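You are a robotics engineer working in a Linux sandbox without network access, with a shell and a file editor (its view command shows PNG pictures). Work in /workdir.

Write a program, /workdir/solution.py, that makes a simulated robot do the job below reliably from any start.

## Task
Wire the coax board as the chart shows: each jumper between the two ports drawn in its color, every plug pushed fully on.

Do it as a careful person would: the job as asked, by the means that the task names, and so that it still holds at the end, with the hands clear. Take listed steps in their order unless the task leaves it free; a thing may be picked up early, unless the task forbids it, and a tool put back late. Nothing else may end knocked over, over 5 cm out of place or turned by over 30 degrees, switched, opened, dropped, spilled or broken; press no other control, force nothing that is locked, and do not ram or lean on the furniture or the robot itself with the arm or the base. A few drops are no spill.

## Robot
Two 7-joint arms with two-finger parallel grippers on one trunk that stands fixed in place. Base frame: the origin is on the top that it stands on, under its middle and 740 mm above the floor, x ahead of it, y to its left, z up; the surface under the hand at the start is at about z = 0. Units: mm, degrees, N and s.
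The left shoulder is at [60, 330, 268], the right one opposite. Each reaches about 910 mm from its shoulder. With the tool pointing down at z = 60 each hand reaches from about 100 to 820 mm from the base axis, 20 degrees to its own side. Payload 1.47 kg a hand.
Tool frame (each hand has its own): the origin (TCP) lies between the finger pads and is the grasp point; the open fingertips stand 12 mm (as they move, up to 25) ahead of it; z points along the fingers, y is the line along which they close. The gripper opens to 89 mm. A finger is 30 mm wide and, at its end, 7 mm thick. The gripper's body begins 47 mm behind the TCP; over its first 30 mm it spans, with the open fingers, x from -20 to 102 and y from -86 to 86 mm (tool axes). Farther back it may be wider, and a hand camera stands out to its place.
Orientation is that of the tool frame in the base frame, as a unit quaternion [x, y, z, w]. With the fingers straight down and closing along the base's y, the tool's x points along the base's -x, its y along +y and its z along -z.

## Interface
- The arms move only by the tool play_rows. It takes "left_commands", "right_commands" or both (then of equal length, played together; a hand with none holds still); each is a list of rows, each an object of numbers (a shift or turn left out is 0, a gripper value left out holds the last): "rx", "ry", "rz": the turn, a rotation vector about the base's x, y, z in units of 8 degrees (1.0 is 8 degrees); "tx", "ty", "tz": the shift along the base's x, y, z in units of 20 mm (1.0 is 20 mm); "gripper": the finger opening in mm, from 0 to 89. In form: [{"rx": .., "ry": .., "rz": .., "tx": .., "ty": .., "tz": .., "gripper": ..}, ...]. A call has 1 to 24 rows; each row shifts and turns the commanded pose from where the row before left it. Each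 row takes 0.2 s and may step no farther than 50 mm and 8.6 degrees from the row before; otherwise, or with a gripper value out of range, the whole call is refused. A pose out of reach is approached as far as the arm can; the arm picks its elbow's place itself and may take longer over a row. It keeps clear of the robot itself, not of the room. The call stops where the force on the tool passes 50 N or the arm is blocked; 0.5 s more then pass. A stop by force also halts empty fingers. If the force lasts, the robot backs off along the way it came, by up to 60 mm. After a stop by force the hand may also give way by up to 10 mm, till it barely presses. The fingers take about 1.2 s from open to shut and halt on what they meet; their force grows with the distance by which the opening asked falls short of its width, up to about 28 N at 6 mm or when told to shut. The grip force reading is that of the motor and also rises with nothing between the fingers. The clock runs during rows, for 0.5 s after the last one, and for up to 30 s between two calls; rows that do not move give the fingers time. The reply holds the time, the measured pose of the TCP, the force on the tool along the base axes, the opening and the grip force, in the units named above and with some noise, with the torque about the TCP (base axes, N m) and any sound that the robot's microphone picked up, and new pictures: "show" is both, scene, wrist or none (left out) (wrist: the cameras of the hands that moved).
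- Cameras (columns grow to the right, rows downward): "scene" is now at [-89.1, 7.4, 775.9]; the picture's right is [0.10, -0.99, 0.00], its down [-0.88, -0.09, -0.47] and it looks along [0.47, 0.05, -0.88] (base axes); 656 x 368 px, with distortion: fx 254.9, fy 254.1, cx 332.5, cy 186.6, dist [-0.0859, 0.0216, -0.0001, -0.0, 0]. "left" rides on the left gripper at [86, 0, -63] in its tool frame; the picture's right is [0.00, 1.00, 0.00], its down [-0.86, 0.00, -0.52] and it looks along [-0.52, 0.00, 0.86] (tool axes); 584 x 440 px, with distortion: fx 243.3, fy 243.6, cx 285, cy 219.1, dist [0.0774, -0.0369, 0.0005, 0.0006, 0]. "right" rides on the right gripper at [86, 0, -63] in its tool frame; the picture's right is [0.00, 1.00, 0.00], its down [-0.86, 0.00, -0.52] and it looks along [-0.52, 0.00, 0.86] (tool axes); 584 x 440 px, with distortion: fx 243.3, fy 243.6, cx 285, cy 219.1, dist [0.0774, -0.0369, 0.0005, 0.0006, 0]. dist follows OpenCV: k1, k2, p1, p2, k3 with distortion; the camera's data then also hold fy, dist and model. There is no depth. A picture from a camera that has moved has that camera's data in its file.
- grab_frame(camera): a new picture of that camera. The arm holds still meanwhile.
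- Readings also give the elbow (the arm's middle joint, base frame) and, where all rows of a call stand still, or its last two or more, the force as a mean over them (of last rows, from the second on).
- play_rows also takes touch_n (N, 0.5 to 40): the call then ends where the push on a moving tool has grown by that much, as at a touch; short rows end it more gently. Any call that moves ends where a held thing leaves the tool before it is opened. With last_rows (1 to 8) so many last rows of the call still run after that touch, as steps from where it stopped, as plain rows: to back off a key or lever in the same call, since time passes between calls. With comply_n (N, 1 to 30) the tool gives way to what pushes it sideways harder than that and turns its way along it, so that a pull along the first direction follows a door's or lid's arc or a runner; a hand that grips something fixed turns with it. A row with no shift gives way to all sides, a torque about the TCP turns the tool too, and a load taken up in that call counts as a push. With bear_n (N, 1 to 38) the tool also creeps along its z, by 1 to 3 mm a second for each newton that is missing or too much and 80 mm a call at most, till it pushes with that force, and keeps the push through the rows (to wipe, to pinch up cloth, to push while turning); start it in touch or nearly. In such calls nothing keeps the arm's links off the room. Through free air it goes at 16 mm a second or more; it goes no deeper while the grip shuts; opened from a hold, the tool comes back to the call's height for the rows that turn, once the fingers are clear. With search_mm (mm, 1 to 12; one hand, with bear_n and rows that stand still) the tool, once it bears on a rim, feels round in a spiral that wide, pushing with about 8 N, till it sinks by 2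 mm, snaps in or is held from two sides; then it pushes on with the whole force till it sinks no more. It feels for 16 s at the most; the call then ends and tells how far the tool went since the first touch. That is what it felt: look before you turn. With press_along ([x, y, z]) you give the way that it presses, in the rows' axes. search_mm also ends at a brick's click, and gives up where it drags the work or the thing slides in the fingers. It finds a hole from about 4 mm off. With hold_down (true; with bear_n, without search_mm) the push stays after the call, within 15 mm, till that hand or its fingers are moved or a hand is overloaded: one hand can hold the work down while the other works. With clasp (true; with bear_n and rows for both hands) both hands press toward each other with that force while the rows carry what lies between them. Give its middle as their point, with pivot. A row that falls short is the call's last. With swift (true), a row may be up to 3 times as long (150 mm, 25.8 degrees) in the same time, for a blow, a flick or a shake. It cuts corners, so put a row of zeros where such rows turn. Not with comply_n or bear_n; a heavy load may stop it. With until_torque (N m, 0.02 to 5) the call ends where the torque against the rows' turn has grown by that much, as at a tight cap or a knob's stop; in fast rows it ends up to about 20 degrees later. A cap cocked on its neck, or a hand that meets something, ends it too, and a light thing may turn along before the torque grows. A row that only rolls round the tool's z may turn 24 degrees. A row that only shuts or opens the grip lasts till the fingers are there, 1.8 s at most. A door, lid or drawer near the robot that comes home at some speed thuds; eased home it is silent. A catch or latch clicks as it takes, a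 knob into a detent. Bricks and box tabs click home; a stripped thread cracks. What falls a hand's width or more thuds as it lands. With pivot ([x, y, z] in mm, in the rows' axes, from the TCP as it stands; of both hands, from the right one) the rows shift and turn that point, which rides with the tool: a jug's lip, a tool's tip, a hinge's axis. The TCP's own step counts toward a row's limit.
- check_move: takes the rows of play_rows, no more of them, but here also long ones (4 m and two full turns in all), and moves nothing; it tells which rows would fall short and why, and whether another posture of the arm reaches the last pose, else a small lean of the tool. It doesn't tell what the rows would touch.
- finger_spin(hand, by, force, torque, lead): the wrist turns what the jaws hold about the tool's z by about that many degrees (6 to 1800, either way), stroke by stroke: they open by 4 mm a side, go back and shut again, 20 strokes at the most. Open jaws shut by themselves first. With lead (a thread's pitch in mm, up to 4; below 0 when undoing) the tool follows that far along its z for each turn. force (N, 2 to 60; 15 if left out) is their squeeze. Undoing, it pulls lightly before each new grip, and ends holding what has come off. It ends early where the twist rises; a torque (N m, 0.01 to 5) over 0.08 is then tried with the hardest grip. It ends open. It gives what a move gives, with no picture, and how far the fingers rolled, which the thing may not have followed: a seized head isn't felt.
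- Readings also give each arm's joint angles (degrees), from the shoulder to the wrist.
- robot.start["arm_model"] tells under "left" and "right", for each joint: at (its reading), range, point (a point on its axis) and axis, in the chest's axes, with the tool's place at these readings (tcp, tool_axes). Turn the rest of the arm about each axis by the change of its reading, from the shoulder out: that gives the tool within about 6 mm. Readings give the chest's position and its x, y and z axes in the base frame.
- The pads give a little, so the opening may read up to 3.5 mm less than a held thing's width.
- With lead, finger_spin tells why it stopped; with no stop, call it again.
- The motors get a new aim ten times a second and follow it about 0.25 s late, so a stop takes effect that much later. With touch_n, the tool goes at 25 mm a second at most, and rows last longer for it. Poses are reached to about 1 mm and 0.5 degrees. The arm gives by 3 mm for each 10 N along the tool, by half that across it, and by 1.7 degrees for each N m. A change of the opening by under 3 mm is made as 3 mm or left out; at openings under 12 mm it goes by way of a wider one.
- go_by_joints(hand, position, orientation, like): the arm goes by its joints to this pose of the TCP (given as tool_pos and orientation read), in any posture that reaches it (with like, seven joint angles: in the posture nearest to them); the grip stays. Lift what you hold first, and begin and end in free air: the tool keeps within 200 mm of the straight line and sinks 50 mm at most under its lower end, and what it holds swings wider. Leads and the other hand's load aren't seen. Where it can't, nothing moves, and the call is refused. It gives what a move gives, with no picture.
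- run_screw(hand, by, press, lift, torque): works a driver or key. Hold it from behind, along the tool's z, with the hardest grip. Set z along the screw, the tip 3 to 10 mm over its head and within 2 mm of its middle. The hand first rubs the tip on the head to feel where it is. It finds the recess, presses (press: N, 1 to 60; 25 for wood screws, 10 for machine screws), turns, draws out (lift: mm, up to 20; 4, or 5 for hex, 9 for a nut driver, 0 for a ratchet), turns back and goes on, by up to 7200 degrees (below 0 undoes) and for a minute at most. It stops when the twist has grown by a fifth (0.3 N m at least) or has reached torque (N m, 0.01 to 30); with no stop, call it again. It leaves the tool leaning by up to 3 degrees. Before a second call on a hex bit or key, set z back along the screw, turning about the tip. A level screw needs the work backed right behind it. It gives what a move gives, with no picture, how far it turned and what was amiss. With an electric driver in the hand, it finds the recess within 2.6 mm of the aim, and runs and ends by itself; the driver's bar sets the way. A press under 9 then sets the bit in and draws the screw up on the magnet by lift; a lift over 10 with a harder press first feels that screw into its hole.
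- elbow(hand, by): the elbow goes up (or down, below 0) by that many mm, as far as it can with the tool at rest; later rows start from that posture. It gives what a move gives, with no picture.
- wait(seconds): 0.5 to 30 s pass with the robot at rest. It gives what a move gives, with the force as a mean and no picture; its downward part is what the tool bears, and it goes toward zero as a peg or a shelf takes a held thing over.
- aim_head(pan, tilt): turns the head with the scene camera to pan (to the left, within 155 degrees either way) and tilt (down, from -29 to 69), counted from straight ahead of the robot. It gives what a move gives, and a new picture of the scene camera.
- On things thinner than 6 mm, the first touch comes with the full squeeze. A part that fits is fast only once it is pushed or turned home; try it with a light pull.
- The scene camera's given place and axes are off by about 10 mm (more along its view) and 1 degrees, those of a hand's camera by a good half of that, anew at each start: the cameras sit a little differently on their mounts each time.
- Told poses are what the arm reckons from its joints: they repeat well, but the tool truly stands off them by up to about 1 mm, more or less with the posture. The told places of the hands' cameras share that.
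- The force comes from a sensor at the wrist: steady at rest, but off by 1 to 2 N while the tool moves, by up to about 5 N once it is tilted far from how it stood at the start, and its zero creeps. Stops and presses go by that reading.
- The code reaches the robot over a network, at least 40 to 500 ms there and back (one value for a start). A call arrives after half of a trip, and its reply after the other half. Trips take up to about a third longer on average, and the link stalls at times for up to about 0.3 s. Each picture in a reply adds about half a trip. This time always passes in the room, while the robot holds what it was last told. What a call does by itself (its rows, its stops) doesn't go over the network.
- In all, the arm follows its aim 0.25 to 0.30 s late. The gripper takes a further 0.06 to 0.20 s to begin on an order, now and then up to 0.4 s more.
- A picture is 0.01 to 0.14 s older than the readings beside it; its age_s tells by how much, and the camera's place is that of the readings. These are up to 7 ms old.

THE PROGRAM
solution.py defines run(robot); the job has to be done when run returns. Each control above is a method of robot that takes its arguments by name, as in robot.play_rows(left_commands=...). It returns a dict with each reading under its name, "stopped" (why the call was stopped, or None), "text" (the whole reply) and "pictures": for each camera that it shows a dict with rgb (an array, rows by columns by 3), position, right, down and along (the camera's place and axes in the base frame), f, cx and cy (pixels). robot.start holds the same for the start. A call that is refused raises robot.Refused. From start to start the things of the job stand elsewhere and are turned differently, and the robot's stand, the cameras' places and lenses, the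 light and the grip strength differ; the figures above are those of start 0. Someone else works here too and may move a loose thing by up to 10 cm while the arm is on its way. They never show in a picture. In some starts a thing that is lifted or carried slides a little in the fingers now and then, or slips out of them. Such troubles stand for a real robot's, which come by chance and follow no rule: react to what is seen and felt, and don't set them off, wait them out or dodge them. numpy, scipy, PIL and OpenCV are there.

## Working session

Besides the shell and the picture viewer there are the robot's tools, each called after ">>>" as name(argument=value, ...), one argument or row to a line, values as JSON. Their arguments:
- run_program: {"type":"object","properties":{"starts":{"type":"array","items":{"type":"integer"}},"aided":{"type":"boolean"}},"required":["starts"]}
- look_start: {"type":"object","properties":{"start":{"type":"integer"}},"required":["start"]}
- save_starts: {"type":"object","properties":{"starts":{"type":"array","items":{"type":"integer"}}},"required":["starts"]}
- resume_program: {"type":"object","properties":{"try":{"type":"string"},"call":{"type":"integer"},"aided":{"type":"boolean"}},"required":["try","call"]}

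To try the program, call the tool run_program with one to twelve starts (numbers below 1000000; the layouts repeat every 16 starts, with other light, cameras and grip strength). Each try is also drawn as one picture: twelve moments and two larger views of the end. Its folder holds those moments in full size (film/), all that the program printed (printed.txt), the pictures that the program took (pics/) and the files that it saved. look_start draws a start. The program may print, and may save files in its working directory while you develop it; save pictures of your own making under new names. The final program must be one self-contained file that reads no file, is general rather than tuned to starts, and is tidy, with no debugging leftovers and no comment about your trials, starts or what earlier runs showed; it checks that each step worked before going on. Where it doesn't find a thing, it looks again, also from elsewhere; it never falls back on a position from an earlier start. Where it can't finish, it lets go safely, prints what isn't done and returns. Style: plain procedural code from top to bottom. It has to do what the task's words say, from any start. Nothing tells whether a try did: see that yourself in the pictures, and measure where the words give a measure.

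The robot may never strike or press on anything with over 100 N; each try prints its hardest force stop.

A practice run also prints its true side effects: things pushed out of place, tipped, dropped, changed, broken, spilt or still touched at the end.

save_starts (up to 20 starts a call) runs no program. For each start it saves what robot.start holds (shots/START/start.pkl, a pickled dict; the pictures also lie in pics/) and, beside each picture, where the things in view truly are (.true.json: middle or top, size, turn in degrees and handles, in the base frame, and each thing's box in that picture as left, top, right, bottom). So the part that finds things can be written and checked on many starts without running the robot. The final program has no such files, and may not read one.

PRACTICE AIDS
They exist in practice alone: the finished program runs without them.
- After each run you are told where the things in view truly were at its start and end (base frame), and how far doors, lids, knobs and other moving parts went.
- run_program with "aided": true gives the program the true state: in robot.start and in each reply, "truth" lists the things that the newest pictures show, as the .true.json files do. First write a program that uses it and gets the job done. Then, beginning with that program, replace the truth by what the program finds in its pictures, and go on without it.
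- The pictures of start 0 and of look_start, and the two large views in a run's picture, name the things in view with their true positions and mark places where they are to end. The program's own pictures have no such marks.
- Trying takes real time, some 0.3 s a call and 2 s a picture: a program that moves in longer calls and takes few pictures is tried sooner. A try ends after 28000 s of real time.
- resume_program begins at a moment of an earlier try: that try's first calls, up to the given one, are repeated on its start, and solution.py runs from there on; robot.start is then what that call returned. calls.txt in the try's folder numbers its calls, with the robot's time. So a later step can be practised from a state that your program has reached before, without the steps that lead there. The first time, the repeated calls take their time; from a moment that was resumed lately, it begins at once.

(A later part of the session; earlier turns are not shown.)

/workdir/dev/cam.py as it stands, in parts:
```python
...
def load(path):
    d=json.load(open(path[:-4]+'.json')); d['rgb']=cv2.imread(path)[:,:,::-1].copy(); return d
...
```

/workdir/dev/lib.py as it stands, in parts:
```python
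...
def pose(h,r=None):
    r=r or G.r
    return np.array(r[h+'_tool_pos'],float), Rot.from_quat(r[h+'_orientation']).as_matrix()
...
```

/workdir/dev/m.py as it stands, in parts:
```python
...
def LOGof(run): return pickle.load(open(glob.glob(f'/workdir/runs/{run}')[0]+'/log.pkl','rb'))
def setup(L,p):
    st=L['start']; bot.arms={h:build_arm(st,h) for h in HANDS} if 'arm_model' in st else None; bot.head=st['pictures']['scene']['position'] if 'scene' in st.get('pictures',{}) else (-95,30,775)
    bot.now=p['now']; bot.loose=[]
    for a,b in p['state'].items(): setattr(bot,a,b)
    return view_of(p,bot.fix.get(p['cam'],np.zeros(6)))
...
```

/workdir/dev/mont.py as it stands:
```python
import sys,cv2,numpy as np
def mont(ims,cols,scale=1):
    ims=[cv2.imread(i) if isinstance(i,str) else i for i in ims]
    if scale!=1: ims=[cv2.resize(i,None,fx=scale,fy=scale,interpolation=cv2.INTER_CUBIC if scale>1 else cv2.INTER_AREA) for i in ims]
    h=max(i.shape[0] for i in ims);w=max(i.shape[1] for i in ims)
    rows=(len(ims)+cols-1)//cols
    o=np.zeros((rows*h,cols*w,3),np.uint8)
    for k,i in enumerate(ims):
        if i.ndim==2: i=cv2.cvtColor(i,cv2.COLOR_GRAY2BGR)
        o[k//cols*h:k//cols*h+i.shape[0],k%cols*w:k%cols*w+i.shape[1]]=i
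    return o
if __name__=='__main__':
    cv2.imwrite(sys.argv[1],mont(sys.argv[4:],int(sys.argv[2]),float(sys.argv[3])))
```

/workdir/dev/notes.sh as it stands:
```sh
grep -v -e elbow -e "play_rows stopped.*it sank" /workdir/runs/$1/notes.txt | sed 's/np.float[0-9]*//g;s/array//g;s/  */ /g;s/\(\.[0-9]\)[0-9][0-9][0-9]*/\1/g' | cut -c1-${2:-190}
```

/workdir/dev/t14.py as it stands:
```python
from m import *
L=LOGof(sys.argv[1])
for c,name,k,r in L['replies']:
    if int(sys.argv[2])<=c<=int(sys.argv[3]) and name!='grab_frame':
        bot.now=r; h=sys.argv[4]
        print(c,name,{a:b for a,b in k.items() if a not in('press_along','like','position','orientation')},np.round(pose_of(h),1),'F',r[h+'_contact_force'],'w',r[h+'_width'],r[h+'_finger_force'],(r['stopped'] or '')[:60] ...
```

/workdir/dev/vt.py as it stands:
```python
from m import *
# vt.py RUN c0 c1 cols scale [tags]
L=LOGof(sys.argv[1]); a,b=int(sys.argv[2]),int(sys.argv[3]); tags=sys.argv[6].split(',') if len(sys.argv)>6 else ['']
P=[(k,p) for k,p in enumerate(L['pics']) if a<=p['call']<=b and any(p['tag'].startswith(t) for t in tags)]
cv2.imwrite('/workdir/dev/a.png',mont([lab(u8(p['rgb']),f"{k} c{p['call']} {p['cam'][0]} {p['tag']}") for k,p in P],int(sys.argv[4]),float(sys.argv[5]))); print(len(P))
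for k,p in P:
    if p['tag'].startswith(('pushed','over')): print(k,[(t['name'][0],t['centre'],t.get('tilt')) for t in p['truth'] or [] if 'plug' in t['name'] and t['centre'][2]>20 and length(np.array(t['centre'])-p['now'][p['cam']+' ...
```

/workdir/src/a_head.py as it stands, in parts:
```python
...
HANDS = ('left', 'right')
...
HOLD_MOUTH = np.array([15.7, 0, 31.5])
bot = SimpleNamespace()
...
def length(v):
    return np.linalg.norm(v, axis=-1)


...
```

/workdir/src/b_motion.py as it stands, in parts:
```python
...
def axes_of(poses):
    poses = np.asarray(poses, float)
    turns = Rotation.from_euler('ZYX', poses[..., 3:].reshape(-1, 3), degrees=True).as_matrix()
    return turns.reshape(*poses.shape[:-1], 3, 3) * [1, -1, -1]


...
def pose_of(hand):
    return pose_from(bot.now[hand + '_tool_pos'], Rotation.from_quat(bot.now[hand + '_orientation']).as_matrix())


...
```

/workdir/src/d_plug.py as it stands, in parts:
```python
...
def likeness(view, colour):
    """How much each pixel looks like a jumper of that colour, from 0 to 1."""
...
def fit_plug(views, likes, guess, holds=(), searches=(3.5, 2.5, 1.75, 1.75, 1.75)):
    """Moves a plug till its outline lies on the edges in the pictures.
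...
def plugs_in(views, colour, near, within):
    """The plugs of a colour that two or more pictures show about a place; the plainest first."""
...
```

View /workdir/dev/a.png

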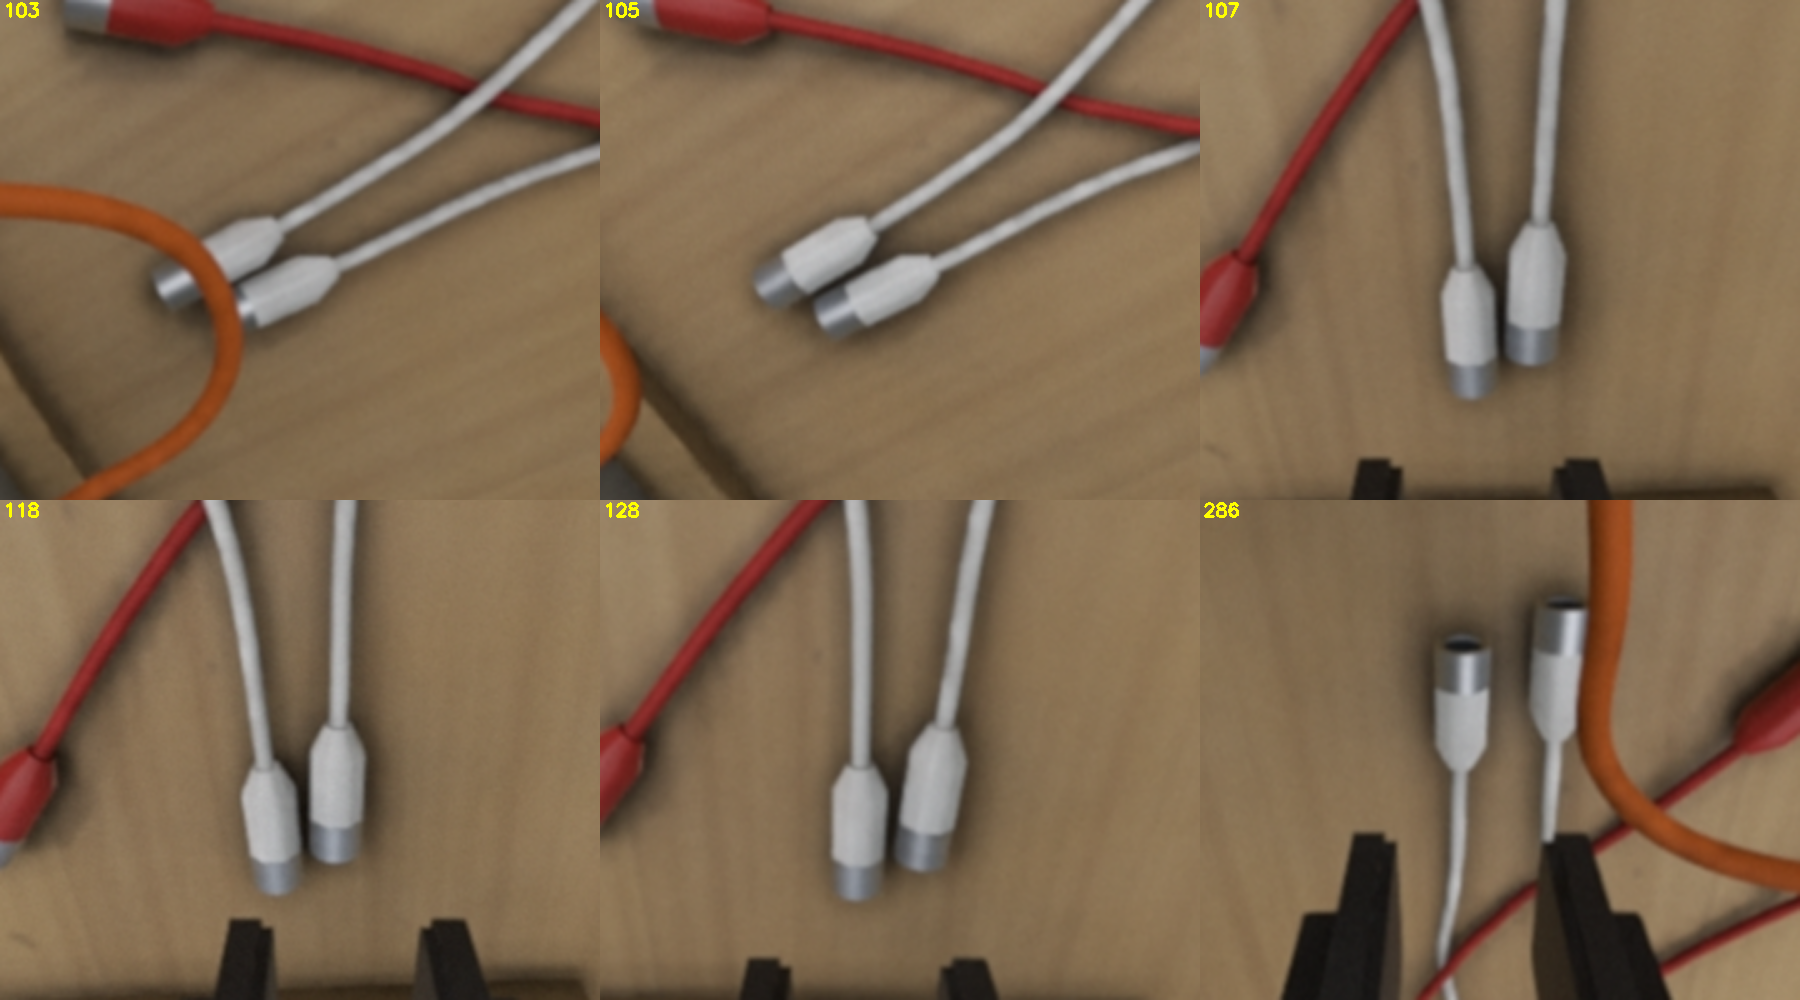

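```bash
cd /workdir/dev; cat > t18.py <<'E'
from m import *
for run in sorted(glob.glob('/workdir/runs/'+sys.argv[1]+'_*')):
    L=pickle.load(open(run+'/log.pkl','rb')); n=int(run.split('start')[1]); P=L['pics']; out=[]; H={}
    first={}
    for t in L['start'].get('truth') or []:
        if 'plug' in t['name'] or 'chart' in t['name']: first.setdefault(t['name'],[]).append(np.array(t['centre']))
    done=set()
    for k,p in enumerate(P):
        v=setup(L,p); h=p['cam']; pose=pose_of(h)
        if p['tag'].startswith('close '): done.add(p['tag'].split()[1])
        for t in p['truth'] or []:
            if t['name'] in first and t['name'].split()[0] not in done and ('chart' in t['name'] or len(first[t['name']])==2):
                d=min(length(c-t['centre']) for c in first[t['name']])
                if d>8: out.append(f"MOVED {t['name']} {d:.0f} c{p['call']}"); done.add(t['name'].split()[0])
        if p['tag'].startswith(('held','over')):
            T=[t for t in p['truth'] if 'plug' in t['name'] and length(t['centre']-pose[:3])<45]
            if not T: out.append('?'); continue
            c=min((np.array(t['centre']) for t in T),key=lambda c:length(c-pose[:3]))
            e=(c-pose[:3])@axes_of(pose)-(HOLD_MOUTH+19*np.array([-np.sin(np.radians(38)),0,-np.cos(np.radians(38))]))
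            if p['tag'].startswith('held'):
                H[h]=e
                if length(e)>2.5: out.append(f"held{k} {e.round(0)}")
            elif length(e-H[h])>2: out.append(f"slid{k} {(e-H[h]).round(0)}")
    print(n,out)
E
python3 t18.py 017
```

```text
32 []
33 ['held57 [-3. -1. -2.]']
34 ['held39 [-0.  0. -3.]']
35 []
36 ['held97 [-2.  0. -2.]', 'held105 [ 1. -1. -5.]']
37 ['held39 [-4.  1. -3.]']
38 ['MOVED red coax plug 28 c297']
39 []
40 ['slid85 [2. 0. 2.]']
41 ['MOVED green coax plug 60 c127']
42 []
43 []
```

```bash
cd /workdir/dev; cat > t19.py <<'E'
from m import *
import traceback as _tb
W=SimpleNamespace(rng=1); import os; os.environ['WHY']='1'
exec(open('mock_extra.py').read().split('cable_above=')[0])
def note(*a): print(*a)
def travel(*a,**k): raise SystemExit
L=LOGof(sys.argv[1]); c=int(sys.argv[2])
p=[p for p in L['pics'] if p['call']<=c][-1]; setup(L,p); bot.attempt=0; bot.random=np.random.default_rng(0)
np.set_printoptions(precision=0)
bot.now=[r for r in L['replies'] if r[0]<=c and r[1]!='grab_frame'][-1][3]
for h in HANDS: print(h,pose_of(h),np.array(bot.now[h+'_joint angles']))
print(bot.board,bot.chart,bot.seated)
if len(sys.argv)>3:
  def f(): exec(sys.argv[3])
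  try: f()
  except Trouble as t: print(t)
E
python3 t19.py 017_start32 208 "print(free_spot(),[(h,p,roomy_yaws(h,p)) for h in HANDS for p in (2,8)]);carry_to_ports([2,8],free_spot())"; python3 t19.py 017_start32 273 "print([(h,p,roomy_yaws(h,p)) for h in HANDS for p in (1,11)]);carry_to_ports([1,11],free_spot())"; python3 t19.py 017_start37 182 "carry_to_ports([3,4],free_spot())";  python3 t19.py 017_start37 199 
```

```text
left [189. -36. 125.  57.  41. -13.] [ 10. -26.  53. 160.  96.  45.  47.]
right [185. -97. 388. -80.  25.  -0.] [ 13. -58.  14. 137.  36.  95. 106.]
[398. 164. -45.] [494.  37. -41.] {3, 12, 4, 6}
[172. -19.  97.] [('left', 2, array([155, 170, 185, 140, 200, -40, 125])), ('left', 8, array([ 80,  65,  50,  35,  20, 125, 140])), ('right', 2, array([-110,  -95, -125,  -80, -140, -155,  -65])), ('right', 8, array([ -95, -110,  -80, -125, -140, -155, -170]))]
left [186.  58. 388.  79.  25.  -0.] [ 50. -50.   0. 137.  20.  76. 128.]
right [187.  11. 117.  25.  36.  -1.] [ 45.  13.  14. 122.  16.  77.  27.]
[398. 164. -45.] [494.  37. -41.] {2, 3, 4, 6, 8, 12}
[('left', 1, array([155, 170, 185, 200, 140,  50,  35])), ('left', 11, array([ 80,  95,  65,  20,   5, 200, 185])), ('right', 1, array([-110, -125,  -95,  -80, -140, -155,  -65])), ('right', 11, array([ -95, -110, -155, -170,   10,   25,  -80]))]
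there is no clear way
left [ 312. -113.  112.  137.   48.   -3.] [ -42.  -40.  104.  150.  -20.  -24. -119.]
right [ 340. -174.  374.  -55.   25.    0.] [  0. -25.   8. 118.  26.  98.  63.]
[315. 250.  -0.] [511. 134.  -6.] {12, 6}
there is no clear way
left [220. 357. 178. 125.  40.  -1.] [  -6.  -30.  -54.  158. -163.  -55. -120.]
right [262. 176. 176. -79.  38.   0.] [ 16.   7.  51. 131.  52.  20.  99.]
[315. 250.  -0.] [511. 134.  -6.] {3, 12, 4, 6}Traceback (most recent call last):
  File "/workdir/dev/t19.py", line 15, in <module>
    try: f()
         ~^^
  File "/workdir/dev/t19.py", line 14, in f
    def f(): exec(sys.argv[3])
             ~~~~^^^^^^^^^^^^^
  File "<string>", line 1, in <module>
  File "<string>", line 1249, in carry_to_ports
NameError: name 'note' is not defined. Did you mean: 'None'?
```

```bash
cd /workdir/dev; sed -i '1s/.*/exec(open("m.py").read())/' t19.py; python3 t19.py 017_start32 208 "carry_to_ports([2,8],free_spot())"; python3 t19.py 017_start32 273 "carry_to_ports([1,11],free_spot())"; python3 t19.py 017_start37 182 "carry_to_ports([3,4],free_spot())";  python3 - <<'E'
from m import *
L=LOGof('017_start37'); setup(L,L['pics'][3]); print(np.degrees(bot.arms['left'].limits).T)
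E
```

```text
left [189. -36. 125.  57.  41. -13.] [ 10. -26.  53. 160.  96.  45.  47.]
right [185. -97. 388. -80.  25.  -0.] [ 13. -58.  14. 137.  36.  95. 106.]
[398. 164. -45.] [494.  37. -41.] {3, 12, 4, 6}
WHY there is no clear way ['<module>', 'carry_to_ports']
   left [189. -36. 125.  57.  41. -13.] [ 10. -26.  53. 160.  96.  45.  47.]
   right [185. -97. 388. -80.  25.  -0.] [ 13. -58.  14. 137.  36.  95. 106.]
   left n 176 ok 88 miss 0 limit hits [ 0 44  0 77  0  0 33] 0 0 34 [189. -36. 150.  57.  41. -13.] [ 12. -32.  49. 160.  91.  49.  54.]
   right n 176 ok 110 miss 27 limit hits [ 0  0  0  0  0  0 48] 0 5 34 [185. -98. 275. -80.  38.   0.] [ 15. -69.  11. 164.  49.  81.  94.]
   left gaps n 46 best 4.0 step 38 / 69 ball 0
   right gaps n 46 best -8.0 step 68 / 69 ball 0
there is no clear way
left [186.  58. 388.  79.  25.  -0.] [ 50. -50.   0. 137.  20.  76. 128.]
right [187.  11. 117.  25.  36.  -1.] [ 45.  13.  14. 122.  16.  77.  27.]
[398. 164. -45.] [494.  37. -41.] {2, 3, 4, 6, 8, 12}
WHY there is no clear way ['<module>', 'carry_to_ports']
   left [186.  58. 388.  79.  25.  -0.] [ 50. -50.   0. 137.  20.  76. 128.]
   right [187.  11. 117.  25.  36.  -1.] [ 45.  13.  14. 122.  16.  77.  27.]
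   left n 228 ok 102 miss 42 limit hits [ 0 10  0 90  0  0 74] 0 5 31 [185.  59. 275.  79.  38.   0.] [ 53. -61.  -6. 165.  30.  54. 115.]
   right n 228 ok 114 miss 51 limit hits [18  0  0 12  0  0 81] 0 5 31 [185. -98. 275.  25.  38.   0.] [ 39. -13.   8. 124.  15. 104.  21.]
   left gaps n 43 best -7.0 step 1 / 58 ball 11
   right gaps n 43 best -2.0 step 1 / 58 ball 42
there is no clear way
left [ 312. -113.  112.  137.   48.   -3.] [ -42.  -40.  104.  150.  -20.  -24. -119.]
right [ 340. -174.  374.  -55.   25.    0.] [  0. -25.   8. 118.  26.  98.  63.]
[315. 250.  -0.] [511. 134.  -6.] {12, 6}
WHY there is no clear way ['<module>', 'carry_to_ports']
   left [ 312. -113.  112.  137.   48.   -3.] [ -42.  -40.  104.  150.  -20.  -24. -119.]
   right [ 340. -174.  374.  -55.   25.    0.] [  0. -25.   8. 118.  26.  98.  63.]
   left n 228 ok 60 miss 48 limit hits [  0  84   0 156   0  12 120] 3 33 34 [254. 233.  74. 425.  38.   0.] [-58. -31.  57. 165.  57.  76.  18.]
   right n 228 ok 133 miss 8 limit hits [ 0  0  0  0  0  0 87] 0 7 34 [ 314. -155.  275.  -55.   38.    0.] [  2. -24.   6. 136.  35.  88.  54.]
   left gaps n 17 best -0.0 step 52 / 75 ball 8
   right gaps n 17 best 8.0 step 74 / 75 ball 3
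there is no clear way
[[-175. -116. -175.   -3. -175.  -95. -175.]
 [ 175.  118.  175.  181.  175.  178.  175.]]
```

```bash
cd /workdir/dev; cat > t20.py <<'E'
from m import *
import re
R=[]
for run in sorted(glob.glob('/workdir/runs/'+sys.argv[1]+'_*')):
    L=pickle.load(open(run+'/log.pkl','rb')); n=int(run.split('start')[1]); P=L['pics']
    for k,p in enumerate(P):
        if p['tag']=='hang3':
            vs=[]
            for q in P[k-2:k+1]: v=setup(L,q); v.white=bot.white[q['cam']]; vs.append(v)
            tr=[]
            for q in P[k-2:k+2]:
                T=[t for t in q['truth'] if 'plug' in t['name'] and 25<t['centre'][2]<200 and length(np.array(t['centre'])-p['now'][p['cam']+'_tool_pos'])<110]
                t=min(T,key=lambda t:length(np.array(t['centre'])-p['now'][p['cam']+'_tool_pos'])) if T else None
                tr.append(np.array(t['centre']) if t else np.full(3,np.nan)); col=t['name'].split()[0] if t else col
            likes=[likeness(v,col) for v in vs]; pl=plugs_in(vs[:2],col,tr[1] if np.isfinite(tr[1][0]) else tr[2],130)
            if not pl: print(n,k,'none'); continue
            a=fit_plug(vs,likes,pl[0]); gap=[s for s in L['notes'] if ' near ' in s and int(s[1:].split()[0])<=p['call']][-1].split()[-1]
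            R.append((n,k,col[0],round(pl[0].fit,2),round(a.fit,2),length(a.middle-tr[2]).round(1),length(np.diff(tr,axis=0)).round(),gap))
R.sort(key=lambda r:r[4])
for r in R[:22]: print(*r)
print(len(R),np.percentile([r[5] for r in R[22:] if np.isfinite(r[5])],[50,90,100]))
E
python3 t20.py 017
```

```text
38 135 b 0.77 0.52 8.4 [9. 6. 1.] 2.0
37 34 w 0.76 0.55 11.7 [12.  2.  0.] 19.0
37 37 w 0.78 0.61 7.8 [7. 6. 6.] 25.0
36 100 g 0.79 0.64 3.1 [4. 1. 7.] 19.0
40 40 w 0.81 0.64 1.2 [0. 0. 0.] 23.0
34 37 w 0.84 0.65 2.7 [3. 0. 0.] -0.0
38 132 b 0.7 0.65 2.0 [11.  0.  0.] -1.0
39 14 o 0.79 0.71 3.5 [4. 1. 0.] 4.0
32 55 r 0.94 0.72 1.3 [2. 0. 0.] 1.0
32 75 b 0.98 0.73 1.2 [2. 0. 0.] 1.0
35 19 o 0.95 0.73 1.7 [6. 2. 0.] 19.0
36 19 o 0.96 0.73 3.3 [1. 3. 0.] 10.0
37 52 w 0.95 0.73 1.7 [0. 0. 0.] 14.0
39 40 w 0.85 0.73 0.7 [0. 0. 0.] 25.0
41 19 o 1.0 0.73 2.1 [7. 1. 0.] 22.0
33 40 w 0.84 0.75 0.6 [0. 0. 0.] 20.0
35 42 w 0.83 0.75 1.6 [0. 0. 0.] 24.0
36 35 w 0.9 0.75 0.6 [0. 0. 0.] 25.0
37 19 o 0.79 0.75 2.1 [3. 1. 0.] 24.0
36 103 g 1.0 0.76 5.8 [4. 0. 0.] 20.0
39 35 w 0.86 0.76 1.2 [0. 0. 0.] 19.0
40 35 w 0.9 0.76 1.1 [1. 0. 0.] 25.0
82 [0.95 1.5  4.1 ]
```

```bash
cd /workdir/dev; sh notes.sh 017_start41 200 | awk -F'[][ ]' '$2>330 && $2<400' | head; python3 t14.py 017_start41 352 366 left | cut -c1-170; python3 vt.py 017_start41 345 375 3 1.0
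```

```text
[355 1005s] close white []
[360 1017s] close white []
[361 1017s] play_rows stopped: stopped in row 8 (left hand): the force on the tool passed its limit at 58 N (the readings are from after the stop); the commanded pose is now the measured one heard: No
[361 1022s] pick left the arm was stopped: stopped in row 8 (left hand): the force on the tool passed its limit at 58 N (the readings are from after the stop); the commanded pose is now the measured o
[371 1054s] close white []
[380 1085s] close white []
[380 1085s] TROUBLE white the jumper was not found or could not be taken ['run', 'wire', 'pick_up']
352 play_rows {} [188.  377.6 134.   -0.2  29.9  -0.2] F [-0.6, 0.1, 0.1] w 88.4 0.0  None
354 play_rows {} [188.6 298.3 134.2  -0.3  29.9  -0.1] F [-0.4, 0.2, -0.1] w 88.4 0.2  None
356 play_rows {} [392.6 327.3 400.3  -3.2   0.2  -0.3] F [-0.3, -0.1, 0.1] w 88.4 0.1  None
357 play_rows {} [406.8 352.3 134.2 -30.5  29.8  -0.1] F [-0.5, -0.1, 0.1] w 88.7 0.3  None
359 play_rows {} [366.7 283.6 134.7 -29.9  30.1   0.1] F [-0.7, 0.3, 0.3] w 88.4 0.0  None
361 play_rows {} [256.4 285.7 130.7  -4.2  30.   -2.7] F [9.7, 3.9, -4.6] w 90.0 3.3 stopped in row 8 (left hand): the force on the tool passed i None
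362 play_rows {} [275.6 286.3 245.2  -3.2  29.6  -1.8] F [-0.6, 0.1, 0.1] w 88.4 0.1  None
363 play_rows {} [209.9 466.6 332.   85.8  14.9  -0.7] F [-0.4, -0.1, 0.0] w 88.4 0.0  None
364 play_rows {} [145.7 649.5 420.3 175.2   0.1  -0. ] F [-0.4, -0.1, -0.2] w 88.4 0.1  None
365 go_by_joints {'hand': 'left'} [145.8 650.1 419.7 175.1   0.1  -0. ] F [-0.6, -0.1, 0.3] w 88.4 0.1  None
366 play_rows {} [145.7 649.9 419.9 175.1   0.1  -0.1] F [-0.6, -0.1, 0.3] w 88.4 0.0  None
7
```

View /workdir/dev/a.png

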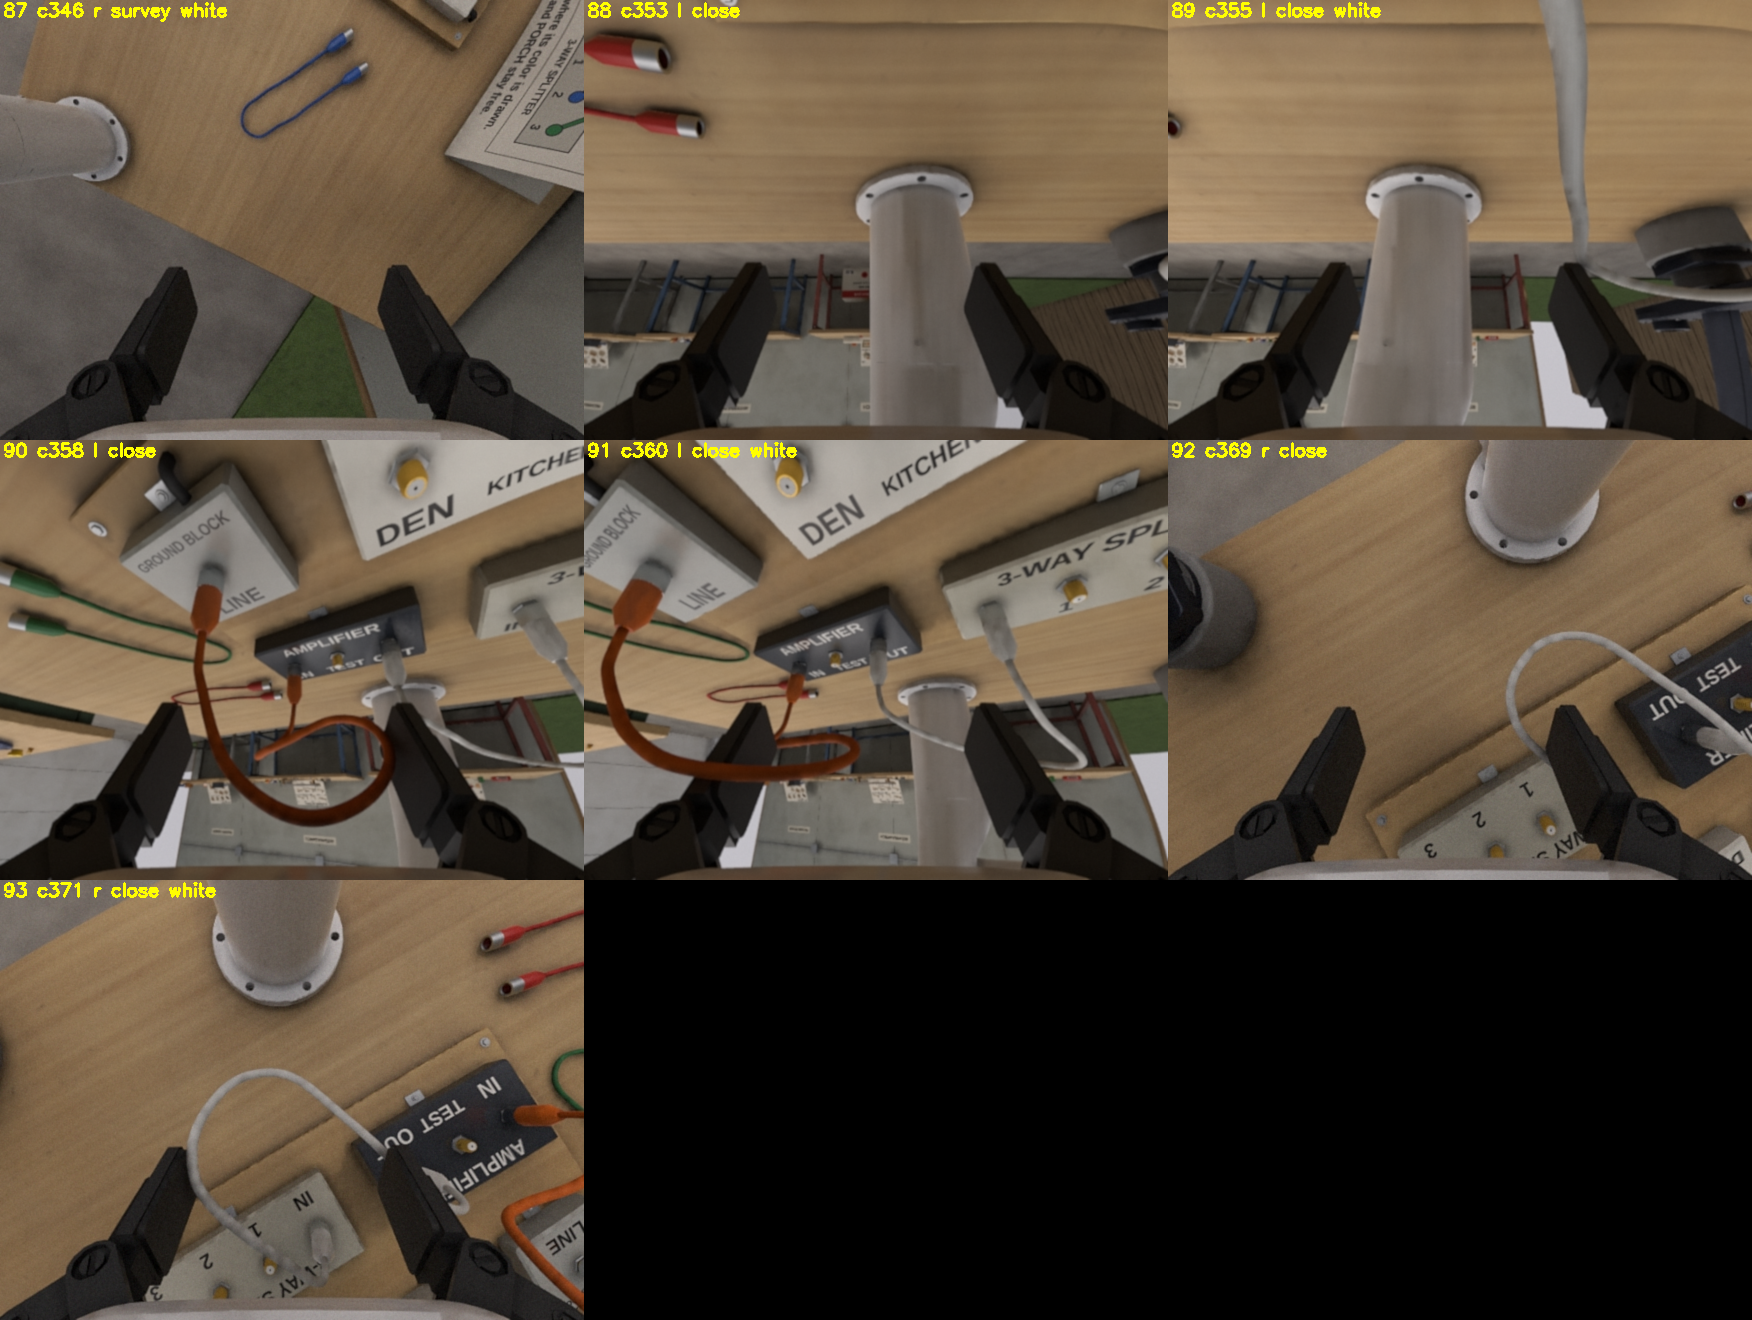

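```bash
cd /workdir/dev; python3 - <<'E'
import glob,pickle,re,collections
C=collections.Counter()
for f in sorted(glob.glob('/workdir/runs/*/log.pkl')):
    try: L=pickle.load(open(f,'rb'))
    except Exception: continue
    for r in L.get('replies',[]) if isinstance(L,dict) else []:
        for l in r[3].get('text','').split('\n'):
            if not l.startswith(('left_','right_','chest','head','time')) and 'allow a turn' not in l: C[re.sub(r'-?\d+(\.\d+)?','#',l)[:330]]+=1
for k,v in C.most_common(40): print(v,k)
E
python3 t14.py 017_start41 521 527 left | cut -c1-150
```

```text
1563 taken
146 stops so far: #, the hardest at # N
86 heard: snap
47 the left tool went since the first touch: [#, #, #]
45 stopped in row # (left hand): it sank and bears again, or is held from two sides; the commanded pose is now the measured one
45 the right tool went since the first touch: [#, #, #]
44 stopped in row # (right hand): it sank and bears again, or is held from two sides; the commanded pose is now the measured one
16 stopped in row # (left hand): the force on the tool changed by as much as was asked; the commanded pose now lies on the row's line, as far along as the tool got
1 right hand out of reach, approached as far as the arm can: row # (row #: the arm would meet the robot's body; short by # mm and # degrees)
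1 stopped in row # (left hand): the force on the tool passed its limit at # N (the readings are from after the stop); the commanded pose is now the measured one
1 left hand out of reach, approached as far as the arm can: row # (row #: the arm would meet the robot's body; short by # mm and # degrees)
521 play_rows {} [-246.3   92.   131.6  -29.6  -35.2   -0.1] F [-0.2, -0.1, 0.5] w 88.4 0.0  None
523 play_rows {} [-253.4   97.7  244.   -29.7  -35.1   -0.2] F [-0.2, -0.2, 0.4] w 88.4 0.0  None
524 play_rows {} [ -26.6  342.2  327.3 -133.9  -18.7   -0.4] F [-0.2, -0.2, 0.3] w 88.4 0.1  None
525 play_rows {} [  14.   621.6  419.4 -133.8    0.     0.3] F [-0.7, -0.2, 0.1] w 88.4 0.0  None
526 play_rows {} [ 99.4 654.8 419.4 130.5   0.3  -0.2] F [-0.3, -0.2, 0.1] w 88.4 0.1  None
527 play_rows {} [145.8 649.3 419.6  25.1   0.1  -0.1] F [-0.4, -0.2, 0.2] w 88.4 0.1  None
```

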